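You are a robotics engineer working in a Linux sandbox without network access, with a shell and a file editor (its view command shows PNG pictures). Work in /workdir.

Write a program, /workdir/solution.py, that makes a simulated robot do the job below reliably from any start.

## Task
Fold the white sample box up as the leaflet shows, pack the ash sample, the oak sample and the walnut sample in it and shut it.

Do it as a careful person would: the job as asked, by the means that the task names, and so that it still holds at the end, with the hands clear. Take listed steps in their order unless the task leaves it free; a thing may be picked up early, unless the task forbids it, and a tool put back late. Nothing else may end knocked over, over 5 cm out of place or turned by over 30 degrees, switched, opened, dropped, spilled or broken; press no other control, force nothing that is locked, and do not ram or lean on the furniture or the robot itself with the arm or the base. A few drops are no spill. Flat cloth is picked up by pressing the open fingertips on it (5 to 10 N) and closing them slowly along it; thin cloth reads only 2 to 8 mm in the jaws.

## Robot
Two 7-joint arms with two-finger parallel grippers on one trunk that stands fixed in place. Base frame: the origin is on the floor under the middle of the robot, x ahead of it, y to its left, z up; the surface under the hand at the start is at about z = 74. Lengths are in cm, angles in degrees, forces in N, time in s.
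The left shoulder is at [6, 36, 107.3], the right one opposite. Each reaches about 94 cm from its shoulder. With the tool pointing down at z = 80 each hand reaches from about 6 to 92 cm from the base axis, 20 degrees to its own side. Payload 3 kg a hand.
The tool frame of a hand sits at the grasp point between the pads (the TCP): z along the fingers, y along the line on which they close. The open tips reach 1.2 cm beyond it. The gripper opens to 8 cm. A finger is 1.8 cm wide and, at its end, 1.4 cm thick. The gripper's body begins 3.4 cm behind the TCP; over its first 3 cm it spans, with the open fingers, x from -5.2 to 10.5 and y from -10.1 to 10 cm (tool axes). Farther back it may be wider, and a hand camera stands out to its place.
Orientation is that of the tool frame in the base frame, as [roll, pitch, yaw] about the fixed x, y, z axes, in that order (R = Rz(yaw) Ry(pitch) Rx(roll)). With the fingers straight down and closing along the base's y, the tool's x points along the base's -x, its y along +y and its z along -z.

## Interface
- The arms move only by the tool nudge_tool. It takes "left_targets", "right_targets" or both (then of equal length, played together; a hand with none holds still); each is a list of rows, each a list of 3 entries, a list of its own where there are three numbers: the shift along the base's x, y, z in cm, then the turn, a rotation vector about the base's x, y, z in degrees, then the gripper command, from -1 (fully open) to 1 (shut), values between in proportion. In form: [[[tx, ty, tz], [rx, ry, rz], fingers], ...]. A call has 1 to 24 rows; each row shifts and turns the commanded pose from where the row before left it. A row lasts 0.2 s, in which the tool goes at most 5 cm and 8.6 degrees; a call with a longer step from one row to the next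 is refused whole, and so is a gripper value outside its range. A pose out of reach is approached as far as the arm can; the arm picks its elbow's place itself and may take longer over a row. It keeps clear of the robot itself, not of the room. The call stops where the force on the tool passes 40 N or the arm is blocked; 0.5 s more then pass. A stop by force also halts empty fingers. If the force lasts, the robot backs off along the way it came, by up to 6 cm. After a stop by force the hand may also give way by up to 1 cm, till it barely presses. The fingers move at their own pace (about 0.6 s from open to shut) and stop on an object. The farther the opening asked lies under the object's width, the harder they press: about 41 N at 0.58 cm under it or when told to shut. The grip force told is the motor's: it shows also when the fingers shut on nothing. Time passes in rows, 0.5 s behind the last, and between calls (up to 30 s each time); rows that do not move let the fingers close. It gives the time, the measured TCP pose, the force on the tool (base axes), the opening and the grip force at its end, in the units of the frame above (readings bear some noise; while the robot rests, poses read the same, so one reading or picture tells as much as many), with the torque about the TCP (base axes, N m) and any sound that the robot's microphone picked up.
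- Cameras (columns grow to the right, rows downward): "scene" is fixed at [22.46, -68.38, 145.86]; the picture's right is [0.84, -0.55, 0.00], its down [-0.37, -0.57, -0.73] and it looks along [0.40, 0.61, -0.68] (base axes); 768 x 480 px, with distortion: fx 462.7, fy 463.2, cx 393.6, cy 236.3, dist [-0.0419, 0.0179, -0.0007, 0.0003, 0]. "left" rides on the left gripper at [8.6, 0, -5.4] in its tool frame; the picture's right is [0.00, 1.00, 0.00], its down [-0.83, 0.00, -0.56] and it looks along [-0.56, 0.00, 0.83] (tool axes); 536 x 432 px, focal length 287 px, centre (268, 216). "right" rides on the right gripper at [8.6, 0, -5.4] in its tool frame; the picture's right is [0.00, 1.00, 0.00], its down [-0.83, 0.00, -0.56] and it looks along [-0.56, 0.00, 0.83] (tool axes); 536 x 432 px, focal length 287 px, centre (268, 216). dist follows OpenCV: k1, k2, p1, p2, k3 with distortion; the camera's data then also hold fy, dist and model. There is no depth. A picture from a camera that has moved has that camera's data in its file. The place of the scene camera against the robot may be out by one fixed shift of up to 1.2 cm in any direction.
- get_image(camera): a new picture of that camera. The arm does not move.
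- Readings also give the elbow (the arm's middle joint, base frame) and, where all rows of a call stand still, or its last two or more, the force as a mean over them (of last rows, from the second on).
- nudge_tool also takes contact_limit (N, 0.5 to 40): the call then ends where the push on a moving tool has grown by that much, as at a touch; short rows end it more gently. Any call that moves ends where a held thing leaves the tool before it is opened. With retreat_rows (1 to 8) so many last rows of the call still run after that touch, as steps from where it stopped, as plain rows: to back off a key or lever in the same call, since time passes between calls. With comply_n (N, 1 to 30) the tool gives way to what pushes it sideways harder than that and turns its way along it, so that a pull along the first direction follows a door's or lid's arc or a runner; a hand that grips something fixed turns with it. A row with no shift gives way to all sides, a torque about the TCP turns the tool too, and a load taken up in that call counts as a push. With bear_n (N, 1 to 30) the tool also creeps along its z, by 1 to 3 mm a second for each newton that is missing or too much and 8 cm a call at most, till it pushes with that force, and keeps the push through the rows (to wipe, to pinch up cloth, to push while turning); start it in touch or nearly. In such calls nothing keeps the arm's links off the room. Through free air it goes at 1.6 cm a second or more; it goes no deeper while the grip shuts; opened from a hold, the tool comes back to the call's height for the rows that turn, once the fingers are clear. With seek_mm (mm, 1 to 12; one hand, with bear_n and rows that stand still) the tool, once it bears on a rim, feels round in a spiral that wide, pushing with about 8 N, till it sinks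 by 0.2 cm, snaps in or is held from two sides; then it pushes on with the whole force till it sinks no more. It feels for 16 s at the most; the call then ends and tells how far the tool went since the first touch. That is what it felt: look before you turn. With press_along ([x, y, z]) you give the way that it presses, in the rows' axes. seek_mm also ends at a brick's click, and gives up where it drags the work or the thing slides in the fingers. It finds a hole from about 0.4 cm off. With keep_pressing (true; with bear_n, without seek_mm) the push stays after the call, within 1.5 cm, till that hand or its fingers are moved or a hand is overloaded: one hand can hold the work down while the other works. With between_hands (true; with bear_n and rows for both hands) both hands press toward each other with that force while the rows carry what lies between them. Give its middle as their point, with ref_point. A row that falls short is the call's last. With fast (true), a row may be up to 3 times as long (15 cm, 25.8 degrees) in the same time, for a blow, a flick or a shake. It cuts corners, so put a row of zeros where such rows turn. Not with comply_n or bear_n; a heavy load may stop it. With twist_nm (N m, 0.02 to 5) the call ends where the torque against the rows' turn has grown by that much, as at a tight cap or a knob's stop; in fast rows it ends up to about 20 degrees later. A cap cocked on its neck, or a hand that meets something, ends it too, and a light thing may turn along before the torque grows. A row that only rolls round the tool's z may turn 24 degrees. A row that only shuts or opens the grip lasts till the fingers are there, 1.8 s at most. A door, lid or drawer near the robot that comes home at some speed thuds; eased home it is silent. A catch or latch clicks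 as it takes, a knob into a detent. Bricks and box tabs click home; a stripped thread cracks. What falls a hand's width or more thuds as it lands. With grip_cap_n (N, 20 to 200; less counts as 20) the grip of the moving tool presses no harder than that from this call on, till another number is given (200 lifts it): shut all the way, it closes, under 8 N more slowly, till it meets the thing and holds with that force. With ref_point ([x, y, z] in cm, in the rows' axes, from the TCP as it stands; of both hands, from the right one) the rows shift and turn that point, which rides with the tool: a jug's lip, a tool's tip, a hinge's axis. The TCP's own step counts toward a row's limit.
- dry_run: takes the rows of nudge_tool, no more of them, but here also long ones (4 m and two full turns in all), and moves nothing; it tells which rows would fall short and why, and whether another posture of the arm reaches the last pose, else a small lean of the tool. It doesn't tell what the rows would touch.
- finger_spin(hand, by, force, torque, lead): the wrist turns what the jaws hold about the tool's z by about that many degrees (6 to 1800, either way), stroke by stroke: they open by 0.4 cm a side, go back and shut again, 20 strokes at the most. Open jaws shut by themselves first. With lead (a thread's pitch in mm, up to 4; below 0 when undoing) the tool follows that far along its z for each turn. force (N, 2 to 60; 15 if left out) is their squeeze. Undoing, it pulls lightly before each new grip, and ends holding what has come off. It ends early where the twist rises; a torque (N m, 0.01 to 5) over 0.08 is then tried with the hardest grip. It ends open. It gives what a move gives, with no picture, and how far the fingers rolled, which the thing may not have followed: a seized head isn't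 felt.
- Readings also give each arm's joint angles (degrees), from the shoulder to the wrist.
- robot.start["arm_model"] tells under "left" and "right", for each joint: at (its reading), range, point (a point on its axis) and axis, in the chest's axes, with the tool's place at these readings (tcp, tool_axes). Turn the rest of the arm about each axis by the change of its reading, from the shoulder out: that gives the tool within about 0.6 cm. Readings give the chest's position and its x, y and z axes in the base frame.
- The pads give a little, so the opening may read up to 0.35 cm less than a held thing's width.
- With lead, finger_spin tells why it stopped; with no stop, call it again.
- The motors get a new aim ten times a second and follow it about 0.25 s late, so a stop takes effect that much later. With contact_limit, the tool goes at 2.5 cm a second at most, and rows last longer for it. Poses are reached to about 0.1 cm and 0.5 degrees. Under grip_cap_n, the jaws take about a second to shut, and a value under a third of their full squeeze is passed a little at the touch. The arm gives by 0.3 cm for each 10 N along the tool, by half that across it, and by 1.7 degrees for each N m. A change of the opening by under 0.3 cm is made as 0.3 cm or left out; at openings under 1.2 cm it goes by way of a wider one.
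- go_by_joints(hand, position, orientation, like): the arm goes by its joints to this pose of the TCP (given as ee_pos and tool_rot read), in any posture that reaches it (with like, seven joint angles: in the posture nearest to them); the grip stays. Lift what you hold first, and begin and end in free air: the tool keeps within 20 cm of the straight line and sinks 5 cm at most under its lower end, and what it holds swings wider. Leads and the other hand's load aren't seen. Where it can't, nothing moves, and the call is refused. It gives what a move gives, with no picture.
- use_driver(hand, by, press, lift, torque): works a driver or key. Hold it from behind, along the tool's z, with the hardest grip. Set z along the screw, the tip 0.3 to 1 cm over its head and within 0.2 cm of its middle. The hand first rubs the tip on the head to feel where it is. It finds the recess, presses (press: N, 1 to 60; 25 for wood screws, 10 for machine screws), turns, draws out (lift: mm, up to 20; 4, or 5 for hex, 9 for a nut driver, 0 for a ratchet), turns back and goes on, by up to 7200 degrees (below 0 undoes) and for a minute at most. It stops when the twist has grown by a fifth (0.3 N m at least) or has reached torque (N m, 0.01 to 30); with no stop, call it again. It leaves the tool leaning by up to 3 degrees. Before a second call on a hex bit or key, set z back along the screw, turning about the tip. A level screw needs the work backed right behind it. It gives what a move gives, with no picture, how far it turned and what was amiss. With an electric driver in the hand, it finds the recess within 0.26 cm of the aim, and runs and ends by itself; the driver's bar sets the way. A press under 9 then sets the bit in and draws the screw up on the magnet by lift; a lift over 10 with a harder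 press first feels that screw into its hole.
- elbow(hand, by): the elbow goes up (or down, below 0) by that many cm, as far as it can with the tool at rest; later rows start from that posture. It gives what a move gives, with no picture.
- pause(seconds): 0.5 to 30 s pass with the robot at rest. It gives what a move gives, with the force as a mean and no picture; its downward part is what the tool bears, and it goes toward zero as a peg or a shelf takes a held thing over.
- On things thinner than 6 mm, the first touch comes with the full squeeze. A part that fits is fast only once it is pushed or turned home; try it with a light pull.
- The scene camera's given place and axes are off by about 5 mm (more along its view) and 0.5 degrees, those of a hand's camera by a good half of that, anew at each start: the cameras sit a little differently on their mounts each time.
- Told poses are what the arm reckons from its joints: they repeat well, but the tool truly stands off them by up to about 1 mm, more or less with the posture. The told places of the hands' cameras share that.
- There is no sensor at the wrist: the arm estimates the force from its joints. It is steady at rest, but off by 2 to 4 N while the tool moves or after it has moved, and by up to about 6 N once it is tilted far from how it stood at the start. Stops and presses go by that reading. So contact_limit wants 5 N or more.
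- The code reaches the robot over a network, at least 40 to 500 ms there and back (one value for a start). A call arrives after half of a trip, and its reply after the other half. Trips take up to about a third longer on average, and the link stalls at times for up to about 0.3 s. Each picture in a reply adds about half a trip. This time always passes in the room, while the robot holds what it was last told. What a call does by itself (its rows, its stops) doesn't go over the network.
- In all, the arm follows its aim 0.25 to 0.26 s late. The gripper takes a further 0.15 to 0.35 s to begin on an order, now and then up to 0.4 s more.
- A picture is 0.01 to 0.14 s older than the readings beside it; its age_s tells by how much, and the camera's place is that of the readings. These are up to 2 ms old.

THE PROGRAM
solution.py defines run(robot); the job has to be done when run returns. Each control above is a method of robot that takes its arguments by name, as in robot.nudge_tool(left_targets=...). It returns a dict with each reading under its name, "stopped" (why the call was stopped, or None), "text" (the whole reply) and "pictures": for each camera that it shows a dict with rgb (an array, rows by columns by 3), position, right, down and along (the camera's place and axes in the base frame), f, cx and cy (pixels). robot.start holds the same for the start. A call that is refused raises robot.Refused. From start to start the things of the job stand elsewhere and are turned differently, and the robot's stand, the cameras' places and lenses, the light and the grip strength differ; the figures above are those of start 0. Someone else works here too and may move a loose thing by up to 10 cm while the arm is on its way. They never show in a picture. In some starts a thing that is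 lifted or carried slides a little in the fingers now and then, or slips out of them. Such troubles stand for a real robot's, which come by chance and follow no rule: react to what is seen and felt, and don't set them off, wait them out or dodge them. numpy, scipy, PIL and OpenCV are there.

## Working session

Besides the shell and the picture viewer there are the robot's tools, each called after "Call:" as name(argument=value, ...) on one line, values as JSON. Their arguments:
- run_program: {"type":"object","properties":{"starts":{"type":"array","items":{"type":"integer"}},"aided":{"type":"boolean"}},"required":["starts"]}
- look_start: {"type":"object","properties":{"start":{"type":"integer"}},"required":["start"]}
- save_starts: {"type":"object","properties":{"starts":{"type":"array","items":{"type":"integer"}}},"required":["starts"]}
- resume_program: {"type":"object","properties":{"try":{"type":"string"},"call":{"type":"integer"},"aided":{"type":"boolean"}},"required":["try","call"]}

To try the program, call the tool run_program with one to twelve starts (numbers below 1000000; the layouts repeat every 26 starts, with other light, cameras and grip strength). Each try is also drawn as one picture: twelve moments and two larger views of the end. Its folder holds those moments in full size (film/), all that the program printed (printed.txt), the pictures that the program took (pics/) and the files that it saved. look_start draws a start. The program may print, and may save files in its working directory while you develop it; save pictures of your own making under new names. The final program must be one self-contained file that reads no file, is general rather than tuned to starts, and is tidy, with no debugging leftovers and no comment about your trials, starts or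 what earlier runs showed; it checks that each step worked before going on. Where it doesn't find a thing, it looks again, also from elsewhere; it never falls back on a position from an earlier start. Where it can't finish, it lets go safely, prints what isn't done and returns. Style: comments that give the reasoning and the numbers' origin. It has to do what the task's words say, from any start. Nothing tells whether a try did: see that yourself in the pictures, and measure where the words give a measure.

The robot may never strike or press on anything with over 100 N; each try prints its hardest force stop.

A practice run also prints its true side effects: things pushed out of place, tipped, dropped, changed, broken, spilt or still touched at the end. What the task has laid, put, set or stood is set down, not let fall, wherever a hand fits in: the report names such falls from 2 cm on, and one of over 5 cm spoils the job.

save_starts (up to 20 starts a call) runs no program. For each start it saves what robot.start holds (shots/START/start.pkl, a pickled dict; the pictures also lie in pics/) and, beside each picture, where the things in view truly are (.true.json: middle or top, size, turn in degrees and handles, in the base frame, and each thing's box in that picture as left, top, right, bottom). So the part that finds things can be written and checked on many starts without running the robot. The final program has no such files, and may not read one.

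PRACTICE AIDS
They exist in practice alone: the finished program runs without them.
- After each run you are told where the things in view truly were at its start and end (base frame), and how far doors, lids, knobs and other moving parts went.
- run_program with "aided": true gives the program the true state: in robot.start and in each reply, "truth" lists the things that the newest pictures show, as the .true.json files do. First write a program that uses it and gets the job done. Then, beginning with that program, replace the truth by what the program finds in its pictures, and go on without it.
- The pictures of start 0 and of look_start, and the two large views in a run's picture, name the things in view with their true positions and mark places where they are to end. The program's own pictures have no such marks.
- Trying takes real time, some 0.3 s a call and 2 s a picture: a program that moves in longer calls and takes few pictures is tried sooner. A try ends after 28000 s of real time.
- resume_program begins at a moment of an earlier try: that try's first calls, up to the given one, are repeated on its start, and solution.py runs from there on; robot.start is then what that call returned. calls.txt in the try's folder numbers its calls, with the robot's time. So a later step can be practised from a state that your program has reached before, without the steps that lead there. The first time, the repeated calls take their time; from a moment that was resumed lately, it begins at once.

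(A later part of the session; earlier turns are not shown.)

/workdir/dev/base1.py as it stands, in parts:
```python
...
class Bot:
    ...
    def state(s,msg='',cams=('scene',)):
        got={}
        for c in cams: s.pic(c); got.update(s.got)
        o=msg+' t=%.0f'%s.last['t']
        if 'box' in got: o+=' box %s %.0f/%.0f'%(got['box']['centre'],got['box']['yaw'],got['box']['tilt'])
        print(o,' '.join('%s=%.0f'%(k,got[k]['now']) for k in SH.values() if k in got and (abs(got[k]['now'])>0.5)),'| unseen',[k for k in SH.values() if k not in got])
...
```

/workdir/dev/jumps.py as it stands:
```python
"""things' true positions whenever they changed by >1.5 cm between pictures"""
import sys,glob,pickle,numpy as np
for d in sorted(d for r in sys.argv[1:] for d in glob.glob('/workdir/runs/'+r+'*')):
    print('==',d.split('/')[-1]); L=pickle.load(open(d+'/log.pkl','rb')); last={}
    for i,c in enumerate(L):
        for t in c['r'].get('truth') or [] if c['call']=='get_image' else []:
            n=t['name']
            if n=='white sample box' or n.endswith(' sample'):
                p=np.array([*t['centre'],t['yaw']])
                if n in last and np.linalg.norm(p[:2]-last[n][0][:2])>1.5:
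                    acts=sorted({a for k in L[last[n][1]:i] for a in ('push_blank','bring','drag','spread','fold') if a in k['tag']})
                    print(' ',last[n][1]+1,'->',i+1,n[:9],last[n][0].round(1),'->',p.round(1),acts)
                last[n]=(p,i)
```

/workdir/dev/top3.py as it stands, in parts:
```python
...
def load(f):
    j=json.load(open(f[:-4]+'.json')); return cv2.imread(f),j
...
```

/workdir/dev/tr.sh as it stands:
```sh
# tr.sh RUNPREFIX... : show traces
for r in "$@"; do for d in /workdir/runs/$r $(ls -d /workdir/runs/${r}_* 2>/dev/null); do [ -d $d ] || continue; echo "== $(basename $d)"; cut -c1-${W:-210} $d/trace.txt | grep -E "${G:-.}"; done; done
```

Call:
run_program(starts=[2,4,5,6], aided=true)

```text
start 2: the program ran to its end; ended at 1225 s after 616 calls; force stops 0; side effects: none; picture: runs/054_start2/film.png
truly, at the start (base frame, cm): white sample box middle [61.4, -13.2, 74.1], turned 162.0 degrees; ash sample middle [53.7, 20.1, 74.8], turned -56.0 degrees; white sample box inside top [61.4, -13.4, 74.3], turned 162.0 degrees; oak sample middle [69.7, 24.7, 74.8], turned -73.0 degrees; walnut sample middle [78.5, 8.8, 74.8], turned -124.0 degrees; white sample box back wall middle [58.0, -23.8, 74.1], turned to -0.0 degrees (shut 90.0, open 0.0); white sample box right back ear middle [47.0, -20.1, 74.1], turned to 0.0 degrees (shut 90.0, open 0.0); white sample box lid middle [54.7, -33.9, 74.1], turned to 0.0 degrees (shut 90.0, open 0.0); white sample box left back ear middle [69.0, -27.4, 74.1], turned to 0.0 degrees (shut 90.0, open 0.0); white sample box right lid wing middle [44.5, -30.9, 74.1], turned to 0.0 degrees (shut 90.0, open 0.0); white sample box right side middle [50.4, -9.6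, 74.1], turned to 0.0 degrees (shut 90.0, open 0.0); white sample box left lid wing middle [64.6, -37.5, 74.1], turned to 0.0 degrees (shut 90.0, open 0.0); white sample box left side middle [72.5, -16.8, 74.1], turned to 0.0 degrees (shut 90.0, open 0.0); white sample box lid flap middle [51.5, -43.5, 74.1], turned to 0.0 degrees (shut 90.0, open 0.0); white sample box front wall middle [64.9, -2.6, 74.1], turned to -0.0 degrees (shut 90.0, open 0.0); white sample box right front ear middle [53.9, 1.1, 74.1], turned to -0.0 degrees (shut 90.0, open 0.0)
truly, at the end (base frame, cm): white sample box back wall middle [54.9, -13.1, 76.6], turned to 87.5 degrees (shut 90.0, open 0.0); white sample box lid middle [55.1, -5.0, 78.8], turned to 94.2 degrees (shut 90.0, open 0.0); white sample box wall top middle [55.3, 4.0, 79.1], turned to 79.7 degrees (shut 90.0, open 0.0); white sample box right lid wing middle [46.5, -4.5, 76.9], turned to 91.4 degrees (shut 90.0, open 0.0); white sample box right side middle [46.0, -4.1, 76.6], turned to 90.2 degrees (shut 90.0, open 0.0); white sample box front wall middle [55.4, 4.3, 76.6], turned to 89.5 degrees (shut 90.0, open 0.0); white sample box inner wall middle [55.3, 3.6, 76.8], turned to 99.3 degrees (shut 90.0, open 0.0); white sample box left lid wing middle [63.8, -5.0, 76.9], turned to 89.8 degrees (shut 90.0, open 0.0); white sample box left side middle [64.3, -4.6, 76.6], turned to 89.5 degrees (shut 90.0, open 0.0)
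truly, parts that move: white sample box back wall turns from 90 (shut) to 0 (open) degrees: -0 at the start, -2.3 to 90.5 on the way, 87.5 at the end; white sample box right back ear turns from 90 (shut) to 0 (open) degrees: 0 at the start, -6.6 to 148.9 on the way, 89.4 at the end; white sample box lid turns from 90 (shut) to 0 (open) degrees: 0 at the start, -0.6 to 94.2 on the way, 94.2 at the end; white sample box left back ear turns from 90 (shut) to 0 (open) degrees: 0 at the start, -9.5 to 147.8 on the way, 89.4 at the end; white sample box right lid wing turns from 90 (shut) to 0 (open) degrees: 0 at the start, 0 to 153.2 on the way, 91.4 at the end; white sample box right side turns from 90 (shut) to 0 (open) degrees: 0 at the start, -0.1 to 138.9 on the way, 90.2 at the end; white sample box left lid wing turns from 90 (shut) to 0 (open) degrees: 0 at the start, 0 to 151.1 on the way, 89.8 at the end; white sample box left side turns from 90 (shut) to 0 (open) degrees: 0 at the start, 0 to 140.5 on the way, 89.5 at the end
The box is folded, packed and shut.

start 4: the program ran to its end; ended at 1254 s after 660 calls; force stops 1, the hardest at 40 N; side effects: none; picture: runs/054_start4/film.png
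truly, at the start (base frame, cm): white sample box middle [62.4, -9.8, 74.1], turned 150.0 degrees; ash sample middle [54.0, 33.5, 74.8], turned -160.0 degrees; white sample box inside top [62.3, -9.9, 74.3], turned 150.0 degrees; oak sample middle [59.6, 21.6, 74.8], turned -139.0 degrees; walnut sample middle [81.2, 23.9, 74.8], turned 8.0 degrees; white sample box left side middle [72.5, -15.5, 74.1], turned to 0.0 degrees (shut 90.0, open 0.0); white sample box front wall middle [67.9, -0.1, 74.1], turned to -0.0 degrees (shut 90.0, open 0.0); white sample box back wall middle [56.9, -19.5, 74.1], turned to -0.0 degrees (shut 90.0, open 0.0); white sample box right side middle [52.3, -4.0, 74.1], turned to 0.0 degrees (shut 90.0, open 0.0); white sample box wall top middle [69.3, 2.3, 74.1], turned to -0.0 degrees (shut 90.0, open 0.0); white sample box left front ear middle [78.0, -5.8, 74.1], turned to -0.0 degrees (shut 90.0, open 0.0); white sample box left back ear middle [67.0, -25.2, 74.1], turned to 0.0 degrees (shut 90.0, open 0.0); white sample box inner wall middle [70.6, 4.7, 74.1], turned to -0.0 degrees (shut 90.0, open 0.0); white sample box right front ear middle [57.9, 5.7, 74.1], turned to -0.0 degrees (shut 90.0, open 0.0); white sample box right back ear middle [46.8, -13.7, 74.1], turned to 0.0 degrees (shut 90.0, open 0.0); leaflet middle [96.2, -8.0, 87.3], turned -79.0 degrees
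truly, at the end (base frame, cm): white sample box back wall middle [60.1, -11.5, 76.6], turned to 87.5 degrees (shut 90.0, open 0.0); white sample box wall top middle [58.1, 5.5, 79.1], turned to 78.8 degrees (shut 90.0, open 0.0); white sample box right lid wing middle [50.4, -4.3, 76.9], turned to 88.1 degrees (shut 90.0, open 0.0); white sample box front wall middle [58.1, 5.8, 76.6], turned to 89.5 degrees (shut 90.0, open 0.0); white sample box right side middle [50.0, -3.9, 76.6], turned to 90.2 degrees (shut 90.0, open 0.0); white sample box inner wall middle [58.2, 5.1, 76.8], turned to 100.2 degrees (shut 90.0, open 0.0); white sample box lid middle [59.2, -3.5, 78.8], turned to 94.2 degrees (shut 90.0, open 0.0)
truly, parts that move: white sample box left side turns from 90 (shut) to 0 (open) degrees: 0 at the start, -0.1 to 137.1 on the way, 89.5 at the end; white sample box front wall turns from 90 (shut) to 0 (open) degrees: -0 at the start, -0.1 to 90.5 on the way, 89.5 at the end; white sample box back wall turns from 90 (shut) to 0 (open) degrees: -0 at the start, -2.2 to 90.5 on the way, 87.5 at the end; white sample box right side turns from 90 (shut) to 0 (open) degrees: 0 at the start, -0.3 to 140.3 on the way, 90.2 at the end; white sample box wall top turns from 90 (shut) to 0 (open) degrees: -0 at the start, -0.3 to 85.1 on the way, 78.8 at the end; white sample box left front ear turns from 90 (shut) to 0 (open) degrees: -0 at the start, -3.6 to 147.3 on the way, 89.6 at the end; white sample box left back ear turns from 90 (shut) to 0 (open) degrees: 0 at the start, -3.8 to 148.5 on the way, 89.5 at the end; white sample box inner wall turns from 90 (shut) to 0 (open) degrees: -0 at the start, -0 to 108.8 on the way, 100.2 at the end
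The box is folded, packed and shut.

start 5: the program ran to its end; ended at 1442 s after 744 calls; force stops 1, the hardest at 40 N; side effects: none; picture: runs/054_start5/film.png
truly, at the start (base frame, cm): white sample box middle [67.9, -18.3, 74.1], turned 156.0 degrees; ash sample middle [53.1, 13.0, 74.8], turned 130.0 degrees; white sample box inside top [67.8, -18.5, 74.3], turned 156.0 degrees; oak sample middle [81.3, 12.6, 74.8], turned 79.0 degrees; walnut sample middle [66.7, 14.4, 74.8], turned -157.0 degrees; white sample box lid middle [59.0, -38.2, 74.1], turned to 0.0 degrees (shut 90.0, open 0.0); white sample box back wall middle [63.3, -28.5, 74.1], turned to -0.0 degrees (shut 90.0, open 0.0); white sample box right lid wing middle [49.2, -34.1, 74.1], turned to 0.0 degrees (shut 90.0, open 0.0); white sample box right back ear middle [52.7, -23.7, 74.1], turned to 0.0 degrees (shut 90.0, open 0.0); white sample box lid flap middle [54.8, -47.4, 74.1], turned to 0.0 degrees (shut 90.0, open 0.0); white sample box left lid wing middle [68.5, -42.8, 74.1], turned to 0.0 degrees (shut 90.0, open 0.0); white sample box left back ear middle [73.9, -33.2, 74.1], turned to 0.0 degrees (shut 90.0, open 0.0); white sample box right side middle [57.3, -13.6, 74.1], turned to 0.0 degrees (shut 90.0, open 0.0); white sample box left side middle [78.5, -23.1, 74.1], turned to 0.0 degrees (shut 90.0, open 0.0); white sample box front wall middle [72.4, -8.2, 74.1], turned to -0.0 degrees (shut 90.0, open 0.0); white sample box right front ear middle [61.9, -3.3, 74.1], turned to -0.0 degrees (shut 90.0, open 0.0)
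truly, at the end (base frame, cm): white sample box back wall middle [56.6, -11.3, 76.6], turned to 88.1 degrees (shut 90.0, open 0.0); white sample box wall top middle [54.6, 5.7, 79.1], turned to 85.9 degrees (shut 90.0, open 0.0); white sample box front wall middle [54.6, 6.0, 76.6], turned to 89.4 degrees (shut 90.0, open 0.0); white sample box inner wall middle [54.7, 5.3, 76.7], turned to 93.3 degrees (shut 90.0, open 0.0); white sample box right lid wing middle [47.0, -4.0, 77.0], turned to 91.0 degrees (shut 90.0, open 0.0); white sample box lid middle [55.6, -3.3, 78.9], turned to 93.2 degrees (shut 90.0, open 0.0); white sample box lid flap middle [54.7, 4.8, 76.7], turned to 86.6 degrees (shut 90.0, open 0.0); white sample box right side middle [46.5, -3.7, 76.6], turned to 90.5 degrees (shut 90.0, open 0.0); white sample box left lid wing middle [64.3, -2.0, 77.0], turned to 89.1 degrees (shut 90.0, open 0.0); white sample box left side middle [64.7, -1.6, 76.6], turned to 89.4 degrees (shut 90.0, open 0.0)
truly, parts that move: white sample box lid turns from 90 (shut) to 0 (open) degrees: 0 at the start, -0.7 to 93.2 on the way, 93.2 at the end; white sample box back wall turns from 90 (shut) to 0 (open) degrees: -0 at the start, -1.9 to 90.5 on the way, 88.1 at the end; white sample box right lid wing turns from 90 (shut) to 0 (open) degrees: 0 at the start, 0 to 152.6 on the way, 91 at the end; white sample box right back ear turns from 90 (shut) to 0 (open) degrees: 0 at the start, -9.1 to 150.2 on the way, 89.5 at the end; white sample box lid flap turns from 90 (shut) to 0 (open) degrees: 0 at the start, 0 to 105.5 on the way, 86.6 at the end; white sample box left lid wing turns from 90 (shut) to 0 (open) degrees: 0 at the start, 0 to 150.2 on the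 way, 89.1 at the end; white sample box left back ear turns from 90 (shut) to 0 (open) degrees: 0 at the start, -6.8 to 148.1 on the way, 89.4 at the end; white sample box right side turns from 90 (shut) to 0 (open) degrees: 0 at the start, -0.5 to 140.3 on the way, 90.5 at the end
The box is folded, packed and shut.

start 6: the program ran to its end; ended at 1217 s after 629 calls; force stops 0; side effects: none; picture: runs/054_start6/film.png
truly, at the start (base frame, cm): white sample box middle [62.7, -19.0, 74.1], turned -180.0 degrees; ash sample middle [53.1, 11.3, 74.8], turned 50.0 degrees; white sample box inside top [62.7, -19.2, 74.3], turned -180.0 degrees; oak sample middle [63.4, 10.4, 74.8], turned -90.0 degrees; walnut sample middle [82.8, 11.3, 74.8], turned -127.0 degrees; white sample box inner wall middle [62.6, -2.3, 74.1], turned to -0.0 degrees (shut 90.0, open 0.0); white sample box right back ear middle [51.2, -30.1, 74.1], turned to 0.0 degrees (shut 90.0, open 0.0); white sample box right side middle [51.1, -19.1, 74.1], turned to 0.0 degrees (shut 90.0, open 0.0); white sample box wall top middle [62.6, -5.1, 74.1], turned to -0.0 degrees (shut 90.0, open 0.0); white sample box back wall middle [62.8, -30.1, 74.1], turned to -0.0 degrees (shut 90.0, open 0.0); white sample box front wall middle [62.6, -7.9, 74.1], turned to -0.0 degrees (shut 90.0, open 0.0); white sample box right front ear middle [51.0, -7.8, 74.1], turned to -0.0 degrees (shut 90.0, open 0.0); white sample box right lid wing middle [52.2, -41.1, 74.1], turned to 0.0 degrees (shut 90.0, open 0.0); white sample box lid middle [62.8, -40.7, 74.1], turned to 0.0 degrees (shut 90.0, open 0.0); white sample box left back ear middle [74.3, -30.0, 74.1], turned to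 0.0 degrees (shut 90.0, open 0.0); white sample box left side middle [74.3, -18.9, 74.1], turned to 0.0 degrees (shut 90.0, open 0.0)
truly, at the end (base frame, cm): white sample box back wall middle [54.8, -12.7, 76.6], turned to 87.5 degrees (shut 90.0, open 0.0); white sample box lid middle [55.1, -4.6, 78.9], turned to 93.6 degrees (shut 90.0, open 0.0); white sample box wall top middle [55.5, 4.5, 79.1], turned to 82.2 degrees (shut 90.0, open 0.0); white sample box right lid wing middle [46.5, -4.0, 77.0], turned to 90.5 degrees (shut 90.0, open 0.0); white sample box front wall middle [55.5, 4.8, 76.6], turned to 89.5 degrees (shut 90.0, open 0.0); white sample box right side middle [46.0, -3.5, 76.6], turned to 90.0 degrees (shut 90.0, open 0.0); white sample box inner wall middle [55.5, 4.1, 76.7], turned to 96.9 degrees (shut 90.0, open 0.0); white sample box lid flap middle [55.5, 3.6, 76.7], turned to 86.1 degrees (shut 90.0, open 0.0); white sample box left lid wing middle [63.8, -4.7, 77.0], turned to 89.5 degrees (shut 90.0, open 0.0); white sample box left side middle [64.3, -4.3, 76.6], turned to 89.4 degrees (shut 90.0, open 0.0)
truly, parts that move: white sample box inner wall turns from 90 (shut) to 0 (open) degrees: -0 at the start, -0 to 112.5 on the way, 96.9 at the end; white sample box right back ear turns from 90 (shut) to 0 (open) degrees: 0 at the start, -8.2 to 148.6 on the way, 89.4 at the end; white sample box right side turns from 90 (shut) to 0 (open) degrees: 0 at the start, 0 to 139.9 on the way, 90 at the end; white sample box wall top turns from 90 (shut) to 0 (open) degrees: -0 at the start, -0.3 to 84.1 on the way, 82.2 at the end; white sample box back wall turns from 90 (shut) to 0 (open) degrees: -0 at the start, -2 to 90.5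 on the way, 87.5 at the end; white sample box front wall turns from 90 (shut) to 0 (open) degrees: -0 at the start, -0 to 90.5 on the way, 89.5 at the end; white sample box right front ear turns from 90 (shut) to 0 (open) degrees: -0 at the start, -8 to 148.2 on the way, 89.6 at the end; white sample box right lid wing turns from 90 (shut) to 0 (open) degrees: 0 at the start, 0 to 152.5 on the way, 90.5 at the end
The box is folded, packed and shut.
```

```bash
cd /workdir && G='!|FAIL|REFUSED|~|## end' W=190 sh dev/tr.sh 054; cat > dev/wt.py <<'EOF'
import sys,glob,pickle
for d in sorted(d for r in sys.argv[1:] for d in glob.glob('/workdir/runs/'+r+'*')):
    L=pickle.load(open(d+'/log.pkl','rb')); o=[]; last=None
    for i,c in enumerate(L):
        for t in c['r'].get('truth') or []:
            if t['name'].endswith('wall top') and t['now']>30 and (last is None or abs(t['now']-last)>0.7): last=t['now']; o.append('%d %s %.0f'%(i+1,c['tag'].split('>')[-1][:14],last))
    print(d.split('/')[-1],'; '.join(o))
EOF
python3 dev/wt.py 053 054; python3 dev/jumps.py 054 | grep -v "bring\|push_blank\|spread\|drag"
```

```text
== 054_start2
[327 654s]   ! fold_front>fold>roll_over:1305 stopped in row 4 (left hand): the held thing left the tool; the commanded pose is now the measured one
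[336 669s]   ! fold_front>fold>roll_over:1315 heard: click, click
[344 681s] fit ok ag 0.98 [54.7 -4.7 -1. ] err [-0.08  0.06  0.  ] FW=88/90(1.00) IW=60/98(0.00) ~WT=61/81  cpu 1.6
[350 691s] fit ok ag 0.99 [54.7 -4.7 -0.9] err [-0.14  0.07  0.07] ~WT=61/81 ~IW=60/98  cpu 0.4
[360 708s] fit ok ag 0.89 [54.7 -4.8 -0.9] err [-0.16  0.01  0.08] FWG=-0/0(1.00) ~WT=61/81 ~IW=60/98  cpu 0.6
[384 762s] fit ok ag 0.87 [54.9 -5.  -2. ] err [-0.17  0.08  0.07] FWG=90/90(0.97) ~WT=61/81 ~IW=60/98  cpu 0.6
[394 778s] fit ok ag 0.85 [54.9 -5.  -1.9] err [-0.28  0.08  0.34] NWG=1/0(1.00) ~WT=61/81 ~IW=60/98  cpu 0.5
[409 819s] fit ok ag 0.84 [55.1 -5.2 -1.5] err [-0.22  0.04  0.36] NWG=92/92(0.91) ~WT=61/81 ~IW=60/98  cpu 0.7
[434 876s] fit ok ag 0.82 [55.1 -5.2 -1.6] err [-0.18 -0.02  0.42] FL=60/60(0.95) ~WT=61/81 ~IW=60/98  cpu 4.5
[445 897s] fit ok ag 0.88 [55.1 -5.2 -1.4] err [-0.11 -0.19  0.04] BW=3/-0(1.00) LID=-4(0.00) ~WT=61/81 ~IW=60/98  cpu 1.5
[460 942s] fit ok ag 0.83 [55.  -5.2 -1.3] err [-0.05 -0.12  0.3 ] BW=38/36(1.00) LID=-1(0.00) ~WT=61/80 ~IW=60/98  cpu 5.9
[486 990s] fit ok ag 0.95 [55.  -5.1 -1.4] err [-0.14  0.04  0.18] ~WT=61/80 ~IW=60/98 ~NWG=87/91  cpu 0.5
[510 1028s] fit ok ag 0.94 [55.  -5.1 -1.4] err [-0.14  0.04  0.16] ~WT=61/80 ~IW=60/98 ~NWG=87/91  cpu 0.5
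[527 1053s] fit ok ag 0.95 [55.  -5.1 -1.4] err [-0.12  0.04  0.2 ] ~WT=61/80 ~IW=60/98 ~NWG=87/91  cpu 0.5
[551 1090s] fit ok ag 0.92 [55.  -5.  -1.4] err [-0.12  0.07  0.18] ~WT=61/80 ~IW=60/98 ~NWG=87/91  cpu 0.4
[568 1108s] fit ok ag 0.89 [55.  -5.  -1.4] err [-0.12  0.06  0.14] BW=34/36(1.00) LID=1/-1(0.82) ~WT=61/80 ~NWG=87/91  cpu 3.8
[613 1218s] fit ok ag 0.97 [55.  -4.3 -1.4] err [-0.14 -0.    0.16] BW=84/88(0.92) LID=95/94(1.00) ~NBE=85/89 ~WT=61/80 ~NWG=87/91  cpu 3.4
[616 1225s] ## end
== 054_start4
[151 258s]   ! fold_sides>fold>lift>lift>prise:824 stopped in row 5 (left hand): passed its limit at 40 N
[161 276s] fit ok ag 0.98 [57.8 -3.4  6.8] err [ 0.14 -0.26 -0.33] NS=8/11(0.97) ~FS=37/30  cpu 6.1
[171 297s] fit ok ag 0.95 [57.9 -3.4  6.9] err [ 0.09 -0.2  -0.07] NS=8/11(1.00) ~FS=37/30  cpu 0.6
[195 338s] fit ok ag 0.94 [58.3 -3.4  7.5] err [ 0.2  -0.16 -0.23] NS=30/31(0.93) ~FS=37/30  cpu 0.8
[301 578s] fit ok ag 0.92 [58.4 -3.2  7.4] err [-0.13 -0.07 -0.22] FW=0/0(1.00) IW=1/0(1.00) ~WT=-5/-0  cpu 1.4
[316 614s] fit ok ag 0.91 [58.4 -3.2  7.4] err [-0.11 -0.07 -0.01] FW=45/43(1.00) IW=2/1(0.94) ~WT=-3/1  cpu 1.4
[324 634s]   ! fold_front>fold>roll_over:1302 stopped in row 1 (left hand): the held thing left the tool; the commanded pose is now the measured one
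[332 646s]   ! fold_front>fold>roll_over:1315 heard: click, click
[346 664s] fit ok ag 0.97 [58.6 -3.5  7.3] err [ 0.07 -0.16  0.04] ~IW=83/100  cpu 0.4
[356 680s] fit ok ag 0.86 [58.6 -3.5  7.4] err [ 0.05 -0.13 -0.15] FWG=-2/0(1.00) ~IW=83/100  cpu 0.8
[387 744s] fit ok ag 0.87 [59.  -3.7  6.2] err [ 0.07 -0.04 -0.28] FWG=92/90(1.00) ~IW=83/100  cpu 0.7
[397 760s] fit ok ag 0.89 [59.  -3.7  6.1] err [ 0.08 -0.14 -0.04] NWG=-5/0(1.00) ~IW=83/100  cpu 0.7
[421 814s] fit ok ag 0.87 [59.2 -3.7  7.1] err [ 0.13 -0.12 -0.12] NWG=88/88(0.85) ~IW=83/100  cpu 0.7
[446 869s] fit ok ag 0.80 [59.1 -3.8  7.1] err [-0.06 -0.27 -0.12] FL=58/58(0.95) ~IW=83/100 ~NWG=93/88  cpu 6.4
[457 890s] fit ok ag 0.86 [59.3 -3.6  6.6] err [ 0.22 -0.09 -0.34] BW=2/-0(1.00) LID=-1(1.00) ~IW=83/100 ~NWG=93/88  cpu 1.9
[472 936s] fit ok ag 0.87 [59.3 -3.5  6.7] err [ 0.18 -0.02 -0.12] BW=31/35(1.00) LID=4(0.75) ~IW=83/100  cpu 2.0
[494 975s] fit ok ag 0.98 [59.2 -3.6  6.6] err [ 0.07 -0.06 -0.03] ~IW=83/100  cpu 0.5
[521 1016s] fit ok ag 0.98 [59.1 -3.6  6.6] err [-0.02 -0.09 -0.02] ~IW=83/100  cpu 0.6
[548 1055s] fit ok ag 0.95 [59.1 -3.6  6.6] err [-0.01 -0.08  0.03] ~IW=83/100  cpu 0.5
[568 1082s] fit ok ag 0.96 [59.1 -3.6  6.6] err [-0.04 -0.09  0.04] ~IW=83/100  cpu 0.5
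[595 1122s] fit ok ag 0.94 [59.1 -3.6  6.6] err [-0.04 -0.1   0.01] ~IW=83/100  cpu 0.5
[657 1246s] fit ok ag 0.94 [59.2 -2.9  6.6] err [ 0.07 -0.07 -0.05] BW=83/88(0.89) LID=97/94(0.97) ~FBE=85/90 ~NBE=84/89 ~WT=83/79  cpu 3.9
[660 1254s] ## end
== 054_start5
[231 401s]   ! fold_sides>fold>lift>lift>prise:824 stopped in row 8 (left hand): passed its limit at 40 N
[372 710s] fit ok ag 0.94 [55.7 -2.7  5.7] err [ 0.05  0.   -0.25] FW=2/0(1.00) IW=1/0(1.00) ~WT=-4/-0  cpu 1.6
[387 748s] fit ok ag 0.90 [55.8 -2.8  5.6] err [ 0.   -0.03 -0.33] FW=44/42(1.00) IW=4/1(0.95) ~WT=-5/1  cpu 1.5
[402 781s]   ! fold_front>fold>roll_over:1315 heard: click, click
[412 795s] fit ok ag 0.98 [55.8 -2.9  5.3] err [ 0.07  0.15 -0.4 ] FW=91/89(1.00) IW=77/92(0.00) ~WT=76/87  cpu 1.5
[418 803s] fit ok ag 1.00 [55.8 -3.   5.5] err [ 0.06  0.11 -0.11] ~WT=76/87 ~IW=77/92  cpu 0.4
[428 820s] fit ok ag 0.90 [55.8 -3.1  5.5] err [-0.    0.13 -0.41] FWG=2/0(1.00) ~WT=76/87 ~IW=77/92  cpu 0.6
[459 888s] fit ok ag 0.91 [56.1 -3.3  3.7] err [-0.    0.06 -0.15] FWG=90/90(0.97) ~WT=76/87 ~IW=77/92  cpu 0.6
[469 904s] fit ok ag 0.87 [56.1 -3.3  3.8] err [ 0.    0.07 -0.06] NWG=-1/0(1.00) ~WT=76/87 ~IW=77/92  cpu 0.6
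[491 940s] fit ok ag 0.89 [56.2 -3.4  5.5] err [ 0.02  0.03 -0.5 ] NWG=-0/0(1.00) ~WT=76/87 ~IW=77/92  cpu 0.7
[513 978s] fit ok ag 0.90 [56.  -3.4  6.5] err [ 0.02  0.12 -0.07] NWG=3/4(1.00) ~WT=76/87 ~IW=77/92  cpu 0.7
[537 1033s] fit ok ag 0.83 [56.  -3.3  6.8] err [ 0.07  0.05 -0.44] NWG=91/91(0.91) ~WT=76/87 ~IW=77/92  cpu 5.2
[562 1095s] fit ok ag 0.84 [55.8 -3.3  6.7] err [ 0.02  0.09 -0.47] FL=61/61(0.93) ~WT=76/86 ~IW=77/93  cpu 0.8
[573 1112s] fit ok ag 0.89 [55.9 -3.5  6.5] err [ 0.12 -0.17 -0.24] BW=3/-0(1.00) LID=-4/0(1.00) ~WT=76/86 ~IW=77/93  cpu 1.8
[588 1157s] fit ok ag 0.86 [55.9 -3.4  6.8] err [ 0.16 -0.12  0.15] BW=35/35(1.00) LID=0(0.81) ~WT=76/86 ~IW=77/93 ~FWG=96/89 ~NWG=82/91  cpu 2.1
[614 1199s] fit ok ag 0.98 [55.9 -3.2  6.5] err [ 0.16  0.09 -0.12] ~WT=76/86 ~IW=77/93 ~NWG=82/91  cpu 0.5
[638 1237s] fit ok ag 0.99 [55.8 -3.2  6.5] err [ 0.15  0.12 -0.12] ~WT=76/86 ~IW=77/93 ~NWG=82/91  cpu 0.5
[655 1261s] fit ok ag 0.98 [55.8 -3.2  6.4] err [ 0.14  0.07 -0.19] ~WT=76/86 ~IW=77/93 ~NWG=82/91  cpu 0.6
[679 1299s] fit ok ag 0.99 [55.8 -3.2  6.5] err [ 0.14  0.1  -0.15] ~WT=76/86 ~IW=77/93 ~NWG=82/91  cpu 0.5
[696 1318s] fit ok ag 0.90 [55.8 -3.2  6.4] err [ 0.12  0.07 -0.21] BW=30/35(1.00) LID=5/-1(0.80) ~WT=76/86 ~NWG=82/91  cpu 7.1
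[741 1433s] fit ok ag 0.99 [55.6 -2.6  6.2] err [ 0.01 -0.03 -0.38] BW=85/88(0.99) LID=95/93(1.00) ~FBE=85/89 ~WT=76/86 ~IW=77/93 ~NWG=82/91  cpu 3.3
[744 1442s] ## end
== 054_start6
[314 592s] fit ok ag 0.90 [54.8 -3.9 -1.6] err [-0.03 -0.08 -0.19] FW=1/0(1.00) IW=2/0(1.00) ~WT=-6/-0  cpu 1.6
[329 628s] fit ok ag 0.90 [54.9 -3.9 -1.7] err [ 0.07 -0.07 -0.26] FW=44/42(1.00) IW=3/1(0.91) ~WT=-4/1  cpu 1.5
[349 670s]   ! fold_front>fold>roll_over:1315 heard: click, click
[499 994s] fit ok ag 0.97 [55.1 -4.6 -2.5] err [ 0.   -0.14 -0.41] ~BW=38/34  cpu 0.5
[523 1028s] fit ok ag 0.95 [55.2 -4.7 -2.7] err [ 0.07 -0.16 -0.64] ~BW=38/34  cpu 0.6
[540 1052s] fit ok ag 0.96 [55.1 -4.6 -2.5] err [ 0.04 -0.11 -0.44] ~BW=38/34  cpu 0.5
[564 1087s] fit ok ag 0.96 [55.1 -4.6 -2.6] err [-0.01 -0.14 -0.49] ~BW=38/34  cpu 0.5
[626 1210s] fit ok ag 0.99 [55.2 -4.1 -2.7] err [ 0.06 -0.19 -0.2 ] BW=85/88(1.00) LID=94/94(1.00) ~FBE=85/89 ~NBE=83/89  cpu 3.4
[629 1217s] ## end
053_start0 355 roll_over:1279 74; 356 roll_over:1282 75; 361 roll_over:1285 80; 362 roll_over:1286 71; 364 roll_over:1295 76; 365 roll_over:1295 78; 366 roll_over:1295 81; 367 roll_over:1295 82
053_start1 394 roll_over:1279 76; 395 roll_over:1282 79; 397 roll_over:1282 80; 400 roll_over:1285 86; 401 roll_over:1286 70; 403 roll_over:1295 80; 405 roll_over:1295 82; 406 roll_over:1295 84; 677 close_lid:1453 83
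053_start2 
053_start3 313 roll_over:1279 54; 314 roll_over:1282 53; 315 roll_over:1282 52; 317 rise:729 51; 319 roll_over:1285 49; 320 roll_over:1286 57; 321 roll_over:1292 59; 322 roll_over:1295 60; 324 roll_over:1295 65; 325 roll_over:1295 67; 328 roll_over:1295 72; 329 roll_over:1295 76; 331 roll_over:1295 76; 332 roll_over:1295 81; 333 roll_over:1295 82; 334 roll_over:1298 81; 632 close_lid:1453 80
054_start2 321 roll_over:1299 72; 324 roll_over:1302 71; 327 roll_over:1305 68; 328 roll_over:1306 70; 330 roll_over:1315 71; 331 roll_over:1315 72; 333 roll_over:1315 74; 334 roll_over:1315 76; 336 roll_over:1315 80; 337 roll_over:1315 82; 364 go:770 81; 577 close_lid:1473 80
054_start4 321 roll_over:1299 75; 322 roll_over:1302 78; 323 roll_over:1302 77; 324 roll_over:1302 79; 327 roll_over:1305 85; 328 roll_over:1306 71; 330 roll_over:1315 78; 331 roll_over:1315 80; 621 close_lid:1473 79
054_start5 392 roll_over:1299 77; 393 roll_over:1302 81; 394 roll_over:1302 82; 395 roll_over:1302 84; 398 roll_over:1305 90; 399 roll_over:1306 73; 400 roll_over:1309 70; 402 roll_over:1315 82; 404 roll_over:1315 85; 405 roll_over:1315 87; 705 close_lid:1473 86
054_start6 334 roll_over:1299 66; 335 roll_over:1302 67; 337 roll_over:1302 66; 341 roll_over:1306 68; 343 roll_over:1315 68; 344 roll_over:1315 69; 345 roll_over:1315 73; 346 roll_over:1315 77; 347 roll_over:1315 79; 349 roll_over:1315 83; 350 roll_over:1315 84; 351 roll_over:1318 83; 590 close_lid:1473 82
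== 054_start2
== 054_start4
  146 -> 159 white sam [ 55.1  -4.2  74.1 178. ] -> [  57.7   -3.2   74.1 -173. ] ['fold']
== 054_start5
  226 -> 239 white sam [ 53.8  -3.2  74.1 180. ] -> [  55.4   -2.7   74.1 -174. ] ['fold']
== 054_start6
```

```bash
cd /workdir && cat > dev/both2.py <<'EOF'
import sys,glob,pickle,numpy as np
np.set_printoptions(suppress=True,precision=2,linewidth=220)
d=glob.glob('/workdir/runs/'+sys.argv[1]+'*')[0]; L=pickle.load(open(d+'/log.pkl','rb')); base=pickle.load(open(d+'/state.pkl','rb'))['base']
for i in range(int(sys.argv[2]),int(sys.argv[3])+1):
    c=L[i-1-base]; r=c['r']
    if c['call']=='get_image': continue
    T={t['name'][17:] or 'box':t for t in r.get('truth') or []}
    rows=c['kw'].get('left_targets') or c['kw'].get('right_targets') or []
    print(i,c['tag'].split('>')[-1],len(rows),{k:v for k,v in c['kw'].items() if k in('bear_n','contact_limit')},*[f"{h[0]} {np.array(r[h+'_ee_pos'])} {np.array(r[h+'_wrist_force']).round(0)}" for h in ('left','right')],r.get('left_still pressing with',''),'STOP' if r['stopped'] else '',
      *[f"{k}={T[k]['now']:.0f}" for k in sys.argv[4:] if k in T], np.array([*T['box']['centre'],T['box']['yaw']]) if 'box' in T else '')
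EOF
python3 dev/both2.py 054_start4 146 153 'right side'; python3 dev/both2.py 054_start5 226 233 'right side';  python3 dev/both2.py 053_start0 160 168 'left side'; python3 dev/both2.py 054_start6 160 185 'right side' | grep prise
```

```text
147 wait:732 0 {} l [55.21  0.56 75.7 ] [-5.  3. 29.] r [ 47.89 -16.09  94.2 ] [2. 2. 0.] 30  right side=0 [81.2 23.9 74.8  8. ]
148 swing:755 0 {} l [55.22  0.56 75.7 ] [-4.  2. 29.] r [ 44.04 -12.6   86.98] [ 2.  2. -1.] 30  right side=0 [81.2 23.9 74.8  8. ]
149 go:768 2 {} l [55.22  0.56 75.7 ] [-5.  2. 29.] r [43.98 -8.64 85.03] [-0.  1. -1.] 30  right side=0 [81.2 23.9 74.8  8. ]
150 go:770 10 {'contact_limit': 12} l [55.23  0.55 75.7 ] [-4.  2. 29.] r [43.98 -8.6  75.04] [2. 2. 1.] 30  right side=0 [81.2 23.9 74.8  8. ]
151 prise:824 8 {'bear_n': 10} l [55.34  0.57 75.74] [-0.  2.  4.] r [44.88 -8.67 75.1 ] [2. 3. 0.]  STOP right side=0 [81.2 23.9 74.8  8. ]
152 prise:830 15 {'bear_n': 10} l [55.52  0.67 75.88] [5. 2. 6.] r [47.34 -8.85 76.98] [-5. -0. -4.]   right side=12 [81.2 23.9 74.8  8. ]
153 prise:830 8 {'bear_n': 10} l [55.52  0.66 75.87] [5. 2. 6.] r [48.64 -8.92 78.61] [-4. -0. -3.]   right side=33 [81.2 23.9 74.8  8. ]
227 wait:732 0 {} l [53.96  1.73 75.68] [-6.  2. 31.] r [ 47.34 -15.02  94.15] [ 2.  1. -0.] 30  right side=0 [73.5 25.1 74.8 91. ]
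228 swing:755 0 {} l [53.97  1.73 75.68] [-6.  2. 31.] r [ 42.85 -11.55  87.04] [-1.  0.  0.] 30  right side=0 [73.5 25.1 74.8 91. ]
229 go:768 2 {} l [53.97  1.73 75.68] [-6.  2. 30.] r [42.73 -7.51 84.9 ] [-0. -2.  0.] 30  right side=0 [73.5 25.1 74.8 91. ]
230 go:770 10 {'contact_limit': 12} l [53.99  1.73 75.68] [-6.  2. 31.] r [42.81 -7.52 75.04] [-2. -2.  0.] 30  right side=0 [73.5 25.1 74.8 91. ]
231 prise:824 8 {'bear_n': 10} l [54.24  1.86 75.74] [-1.  3.  6.] r [43.91 -7.54 75.03] [-1.  0. -1.]  STOP right side=0 [73.5 25.1 74.8 91. ]
232 prise:830 15 {'bear_n': 10} l [54.15  1.83 75.74] [0. 3. 4.] r [46.56 -7.6  77.08] [-1.  2.  0.]   right side=1 [73.5 25.1 74.8 91. ]
233 prise:830 8 {'bear_n': 10} l [54.15  1.83 75.74] [0. 2. 4.] r [50.   -7.63 78.72] [ 1. -1. -0.]   right side=1 [73.5 25.1 74.8 91. ]
160 wait:719 0 {} l [59.19  1.37 75.71] [-5.  4. 29.] r [ 65.9  -15.6   94.23] [ 1.  2. -3.] 30  left side=0 [ 71.7  25.9  74.8 -91. ]
161 swing:742 0 {} l [59.2   1.37 75.71] [-6.  4. 31.] r [ 69.69 -12.23  87.04] [ 1.  0. -1.] 30  left side=0 [ 71.7  25.9  74.8 -91. ]
162 go:755 2 {} l [59.2   1.37 75.71] [-6.  3. 31.] r [69.75 -8.3  84.98] [-0. -1.  1.] 30  left side=0 [ 71.7  25.9  74.8 -91. ]
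163 go:757 9 {'contact_limit': 12} l [59.19  1.35 75.73] [-6.  4. 32.] r [69.7  -8.25 76.23] [-2.  1. -2.] 30  left side=0 [ 71.7  25.9  74.8 -91. ]
164 feel_down:716 7 {'contact_limit': 8} l [59.19  1.34 75.73] [-5.  4. 31.] r [69.73 -8.24 75.62] [-3.  1.  1.] 30 STOP left side=0 [ 71.7  25.9  74.8 -91. ]
165 touch_down:805 1 {} l [59.19  1.34 75.73] [-5.  4. 31.] r [69.73 -8.25 75.62] [-3.  2.  1.] 30  left side=0 [ 71.7  25.9  74.8 -91. ]
166 prise:811 8 {'bear_n': 15} l [59.19  1.32 75.77] [ 0. -0.  2.] r [69.04 -8.48 75.64] [-0.  0. -1.]  STOP left side=0 [ 71.7  25.9  74.8 -91. ]
167 prise:817 9 {'bear_n': 15} l [59.19  1.34 75.77] [-0. -0.  2.] r [64.8  -8.44 76.86] [ 0.  2. -2.]   left side=1 [ 71.7  25.9  74.8 -91. ]
168 back_off:824 4 {} l [59.18  1.32 75.77] [-1. -1.  2.] r [69.62 -8.22 76.88] [ 1.  3. -0.]   left side=1 [ 71.7  25.9  74.8 -91. ]
176 prise:824 8 {'bear_n': 15} l [54.55  1.04 75.68] [-8.  4. 29.] r [64.28 -8.89 75.6 ] [13. -2. -0.] 30  right side=0 [ 65.4  25.7  74.8 -89. ]
177 prise:830 9 {'bear_n': 15} l [54.5   1.02 75.68] [-9.  4. 30.] r [64.02 -8.97 76.83] [15. -4. -3.] 30  right side=0 [ 65.4  25.7  74.8 -89. ]
178 prise:830 9 {'bear_n': 15} l [54.5   1.03 75.69] [-8.  4. 29.] r [63.57 -8.98 78.03] [13. -4.  0.] 30  right side=0 [ 65.4  25.7  74.8 -89. ]
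183 prise:824 8 {'bear_n': 10} l [54.52  1.02 75.68] [-8.  3. 31.] r [64.17 -8.26 75.7 ] [11.  0.  1.] 30  right side=0 [ 65.4  25.7  74.8 -89. ]
184 prise:830 15 {'bear_n': 10} l [54.51  1.01 75.68] [-8.  3. 31.] r [63.51 -8.24 77.59] [ 6. -1. -2.] 30  right side=0 [ 65.4  25.7  74.8 -89. ]
185 prise:830 8 {'bear_n': 10} l [54.52  1.01 75.68] [-7.  2. 31.] r [61.99 -8.19 79.15] [ 4.  2. -2.] 30  right side=0 [ 65.4  25.7  74.8 -89. ]
```

```bash
cd /workdir && sed -i "s/t\['name'\]\[17:\] or 'box':t/t['name'].replace('white sample box','').strip() or 'box':t/" dev/both2.py && python3 dev/both2.py 054_start5 470 531 'right lid wing' | grep -v "swing\|go:\|rise\|views" | cut -c1-200
```

```text
470 wait:732 0 {} l [ 58.54 -19.12  75.62] [-7.  8. 30.] r [ 64.83 -29.87  94.18] [-0.  1.  1.] 30  right lid wing=0 [  56.1   -3.4   74.2 -176. ]
474 feel_down:729 7 {'contact_limit': 8} l [ 58.56 -19.14  75.62] [-4.  7. 30.] r [ 48.25 -28.83  75.62] [1. 1. 0.] 30 STOP right lid wing=0 [  56.1   -3.4   74.2 -176. ]
475 touch_down:818 1 {} l [ 58.56 -19.14  75.62] [-5.  7. 30.] r [ 48.26 -28.83  75.59] [0. 1. 0.] 30  right lid wing=0 [  56.1   -3.4   74.2 -176. ]
479 back_off:837 3 {} l [ 58.97 -19.14  75.63] [ 2.  4. 29.] r [ 48.15 -28.89  77.49] [0. 0. 0.] 30  right lid wing=0 [  56.2   -3.4   74.2 -175. ]
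481 feel_down:729 7 {'contact_limit': 8} l [ 58.96 -19.15  75.63] [ 2.  4. 30.] r [ 48.11 -28.86  75.56] [-1.  1.  0.] 30 STOP right lid wing=0 [  56.2   -3.4   74.2 -175. ]
482 touch_down:818 1 {} l [ 58.96 -19.15  75.63] [ 2.  5. 30.] r [ 48.15 -28.81  75.57] [-0.  1.  1.] 30  right lid wing=0 [  56.2   -3.4   74.2 -175. ]
486 back_off:837 3 {} l [ 59.06 -19.14  75.61] [ 6.  1. 29.] r [ 48.24 -28.76  77.57] [-0.  1.  0.] 30  right lid wing=0 [  56.2   -3.4   74.2 -174. ]
492 wait:732 0 {} l [ 59.03 -19.15  75.61] [ 5.  1. 30.] r [ 64.93 -29.76  94.25] [0. 1. 0.] 30  right lid wing=0 [  56.2   -3.4   74.2 -174. ]
496 feel_down:729 7 {'contact_limit': 8} l [ 59.01 -19.17  75.61] [ 3.  4. 30.] r [ 48.99 -29.19  75.63] [-1.  1.  0.] 30 STOP right lid wing=0 [  56.2   -3.5   74.2 -174. ]
497 touch_down:818 1 {} l [ 59.01 -19.17  75.61] [ 3.  4. 31.] r [ 49.08 -29.2   75.6 ] [-1.  0.  2.] 30  right lid wing=0 [  56.2   -3.5   74.2 -174. ]
501 back_off:837 2 {} l [ 59.1  -19.16  75.61] [ 5.  3. 30.] r [ 49.09 -29.11  77.59] [-1.  1.  0.] 30  right lid wing=0 [  56.1   -3.5   74.2 -174. ]
503 feel_down:729 7 {'contact_limit': 8} l [ 59.09 -19.17  75.61] [ 5.  3. 30.] r [ 49.05 -29.09  75.62] [-1. -1. -1.] 30 STOP right lid wing=0 [  56.1   -3.5   74.2 -174. ]
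504 touch_down:818 1 {} l [ 59.09 -19.17  75.61] [ 5.  3. 30.] r [ 49.06 -29.14  75.6 ] [-1.  0.  1.] 30  right lid wing=0 [  56.1   -3.5   74.2 -174. ]
508 back_off:837 2 {} l [ 59.15 -19.16  75.61] [ 7.  2. 30.] r [ 49.06 -29.06  77.59] [0. 1. 0.] 30  right lid wing=4 [  56.    -3.5   74.2 -173. ]
514 wait:732 0 {} l [ 59.09 -19.17  75.61] [ 6.  1. 30.] r [ 65.65 -29.74  94.23] [ 0.  1. -0.] 30  right lid wing=4 [  56.    -3.5   74.2 -173. ]
518 feel_down:729 7 {'contact_limit': 8} l [ 59.03 -19.17  75.61] [ 6.  1. 30.] r [ 49.36 -29.21  75.63] [ 1. -1.  0.] 30 STOP right lid wing=4 [  56.    -3.5   74.2 -173. ]
519 touch_down:818 1 {} l [ 59.03 -19.17  75.61] [ 5.  1. 29.] r [ 49.36 -29.22  75.62] [ 1. -2.  2.] 30  right lid wing=4 [  56.    -3.5   74.2 -173. ]
523 back_off:837 1 {} l [ 59.11 -19.13  75.63] [ 6.  2. 29.] r [ 49.74 -29.17  77.61] [ 0.  0. -0.] 30  right lid wing=11 [  55.9   -3.4   74.2 -173. ]
525 feel_down:729 7 {'contact_limit': 8} l [ 59.1  -19.13  75.63] [ 6.  2. 29.] r [ 49.71 -29.17  75.72] [-1. -1.  0.] 30 STOP right lid wing=11 [  55.9   -3.4   74.2 -173. ]
526 touch_down:818 1 {} l [ 59.1  -19.14  75.63] [ 6.  2. 29.] r [ 49.76 -29.14  75.69] [-1. -1.  2.] 30  right lid wing=11 [  55.9   -3.4   74.2 -173. ]
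530 fold:873 13 {'contact_limit': 20} l [ 59.09 -19.14  75.63] [ 6.  2. 29.] r [ 56.96 -28.4   77.69] [-3.  1.  1.] 30  right lid wing=152 [  55.9   -3.4   74.2 -173. ]
531 wait:732 0 {} l [ 59.07 -19.15  75.63] [ 6.  2. 29.] r [ 56.97 -28.41  77.68] [-2.  1.  1.] 30  right lid wing=153 [  55.9   -3.4   74.2 -173. ]
```

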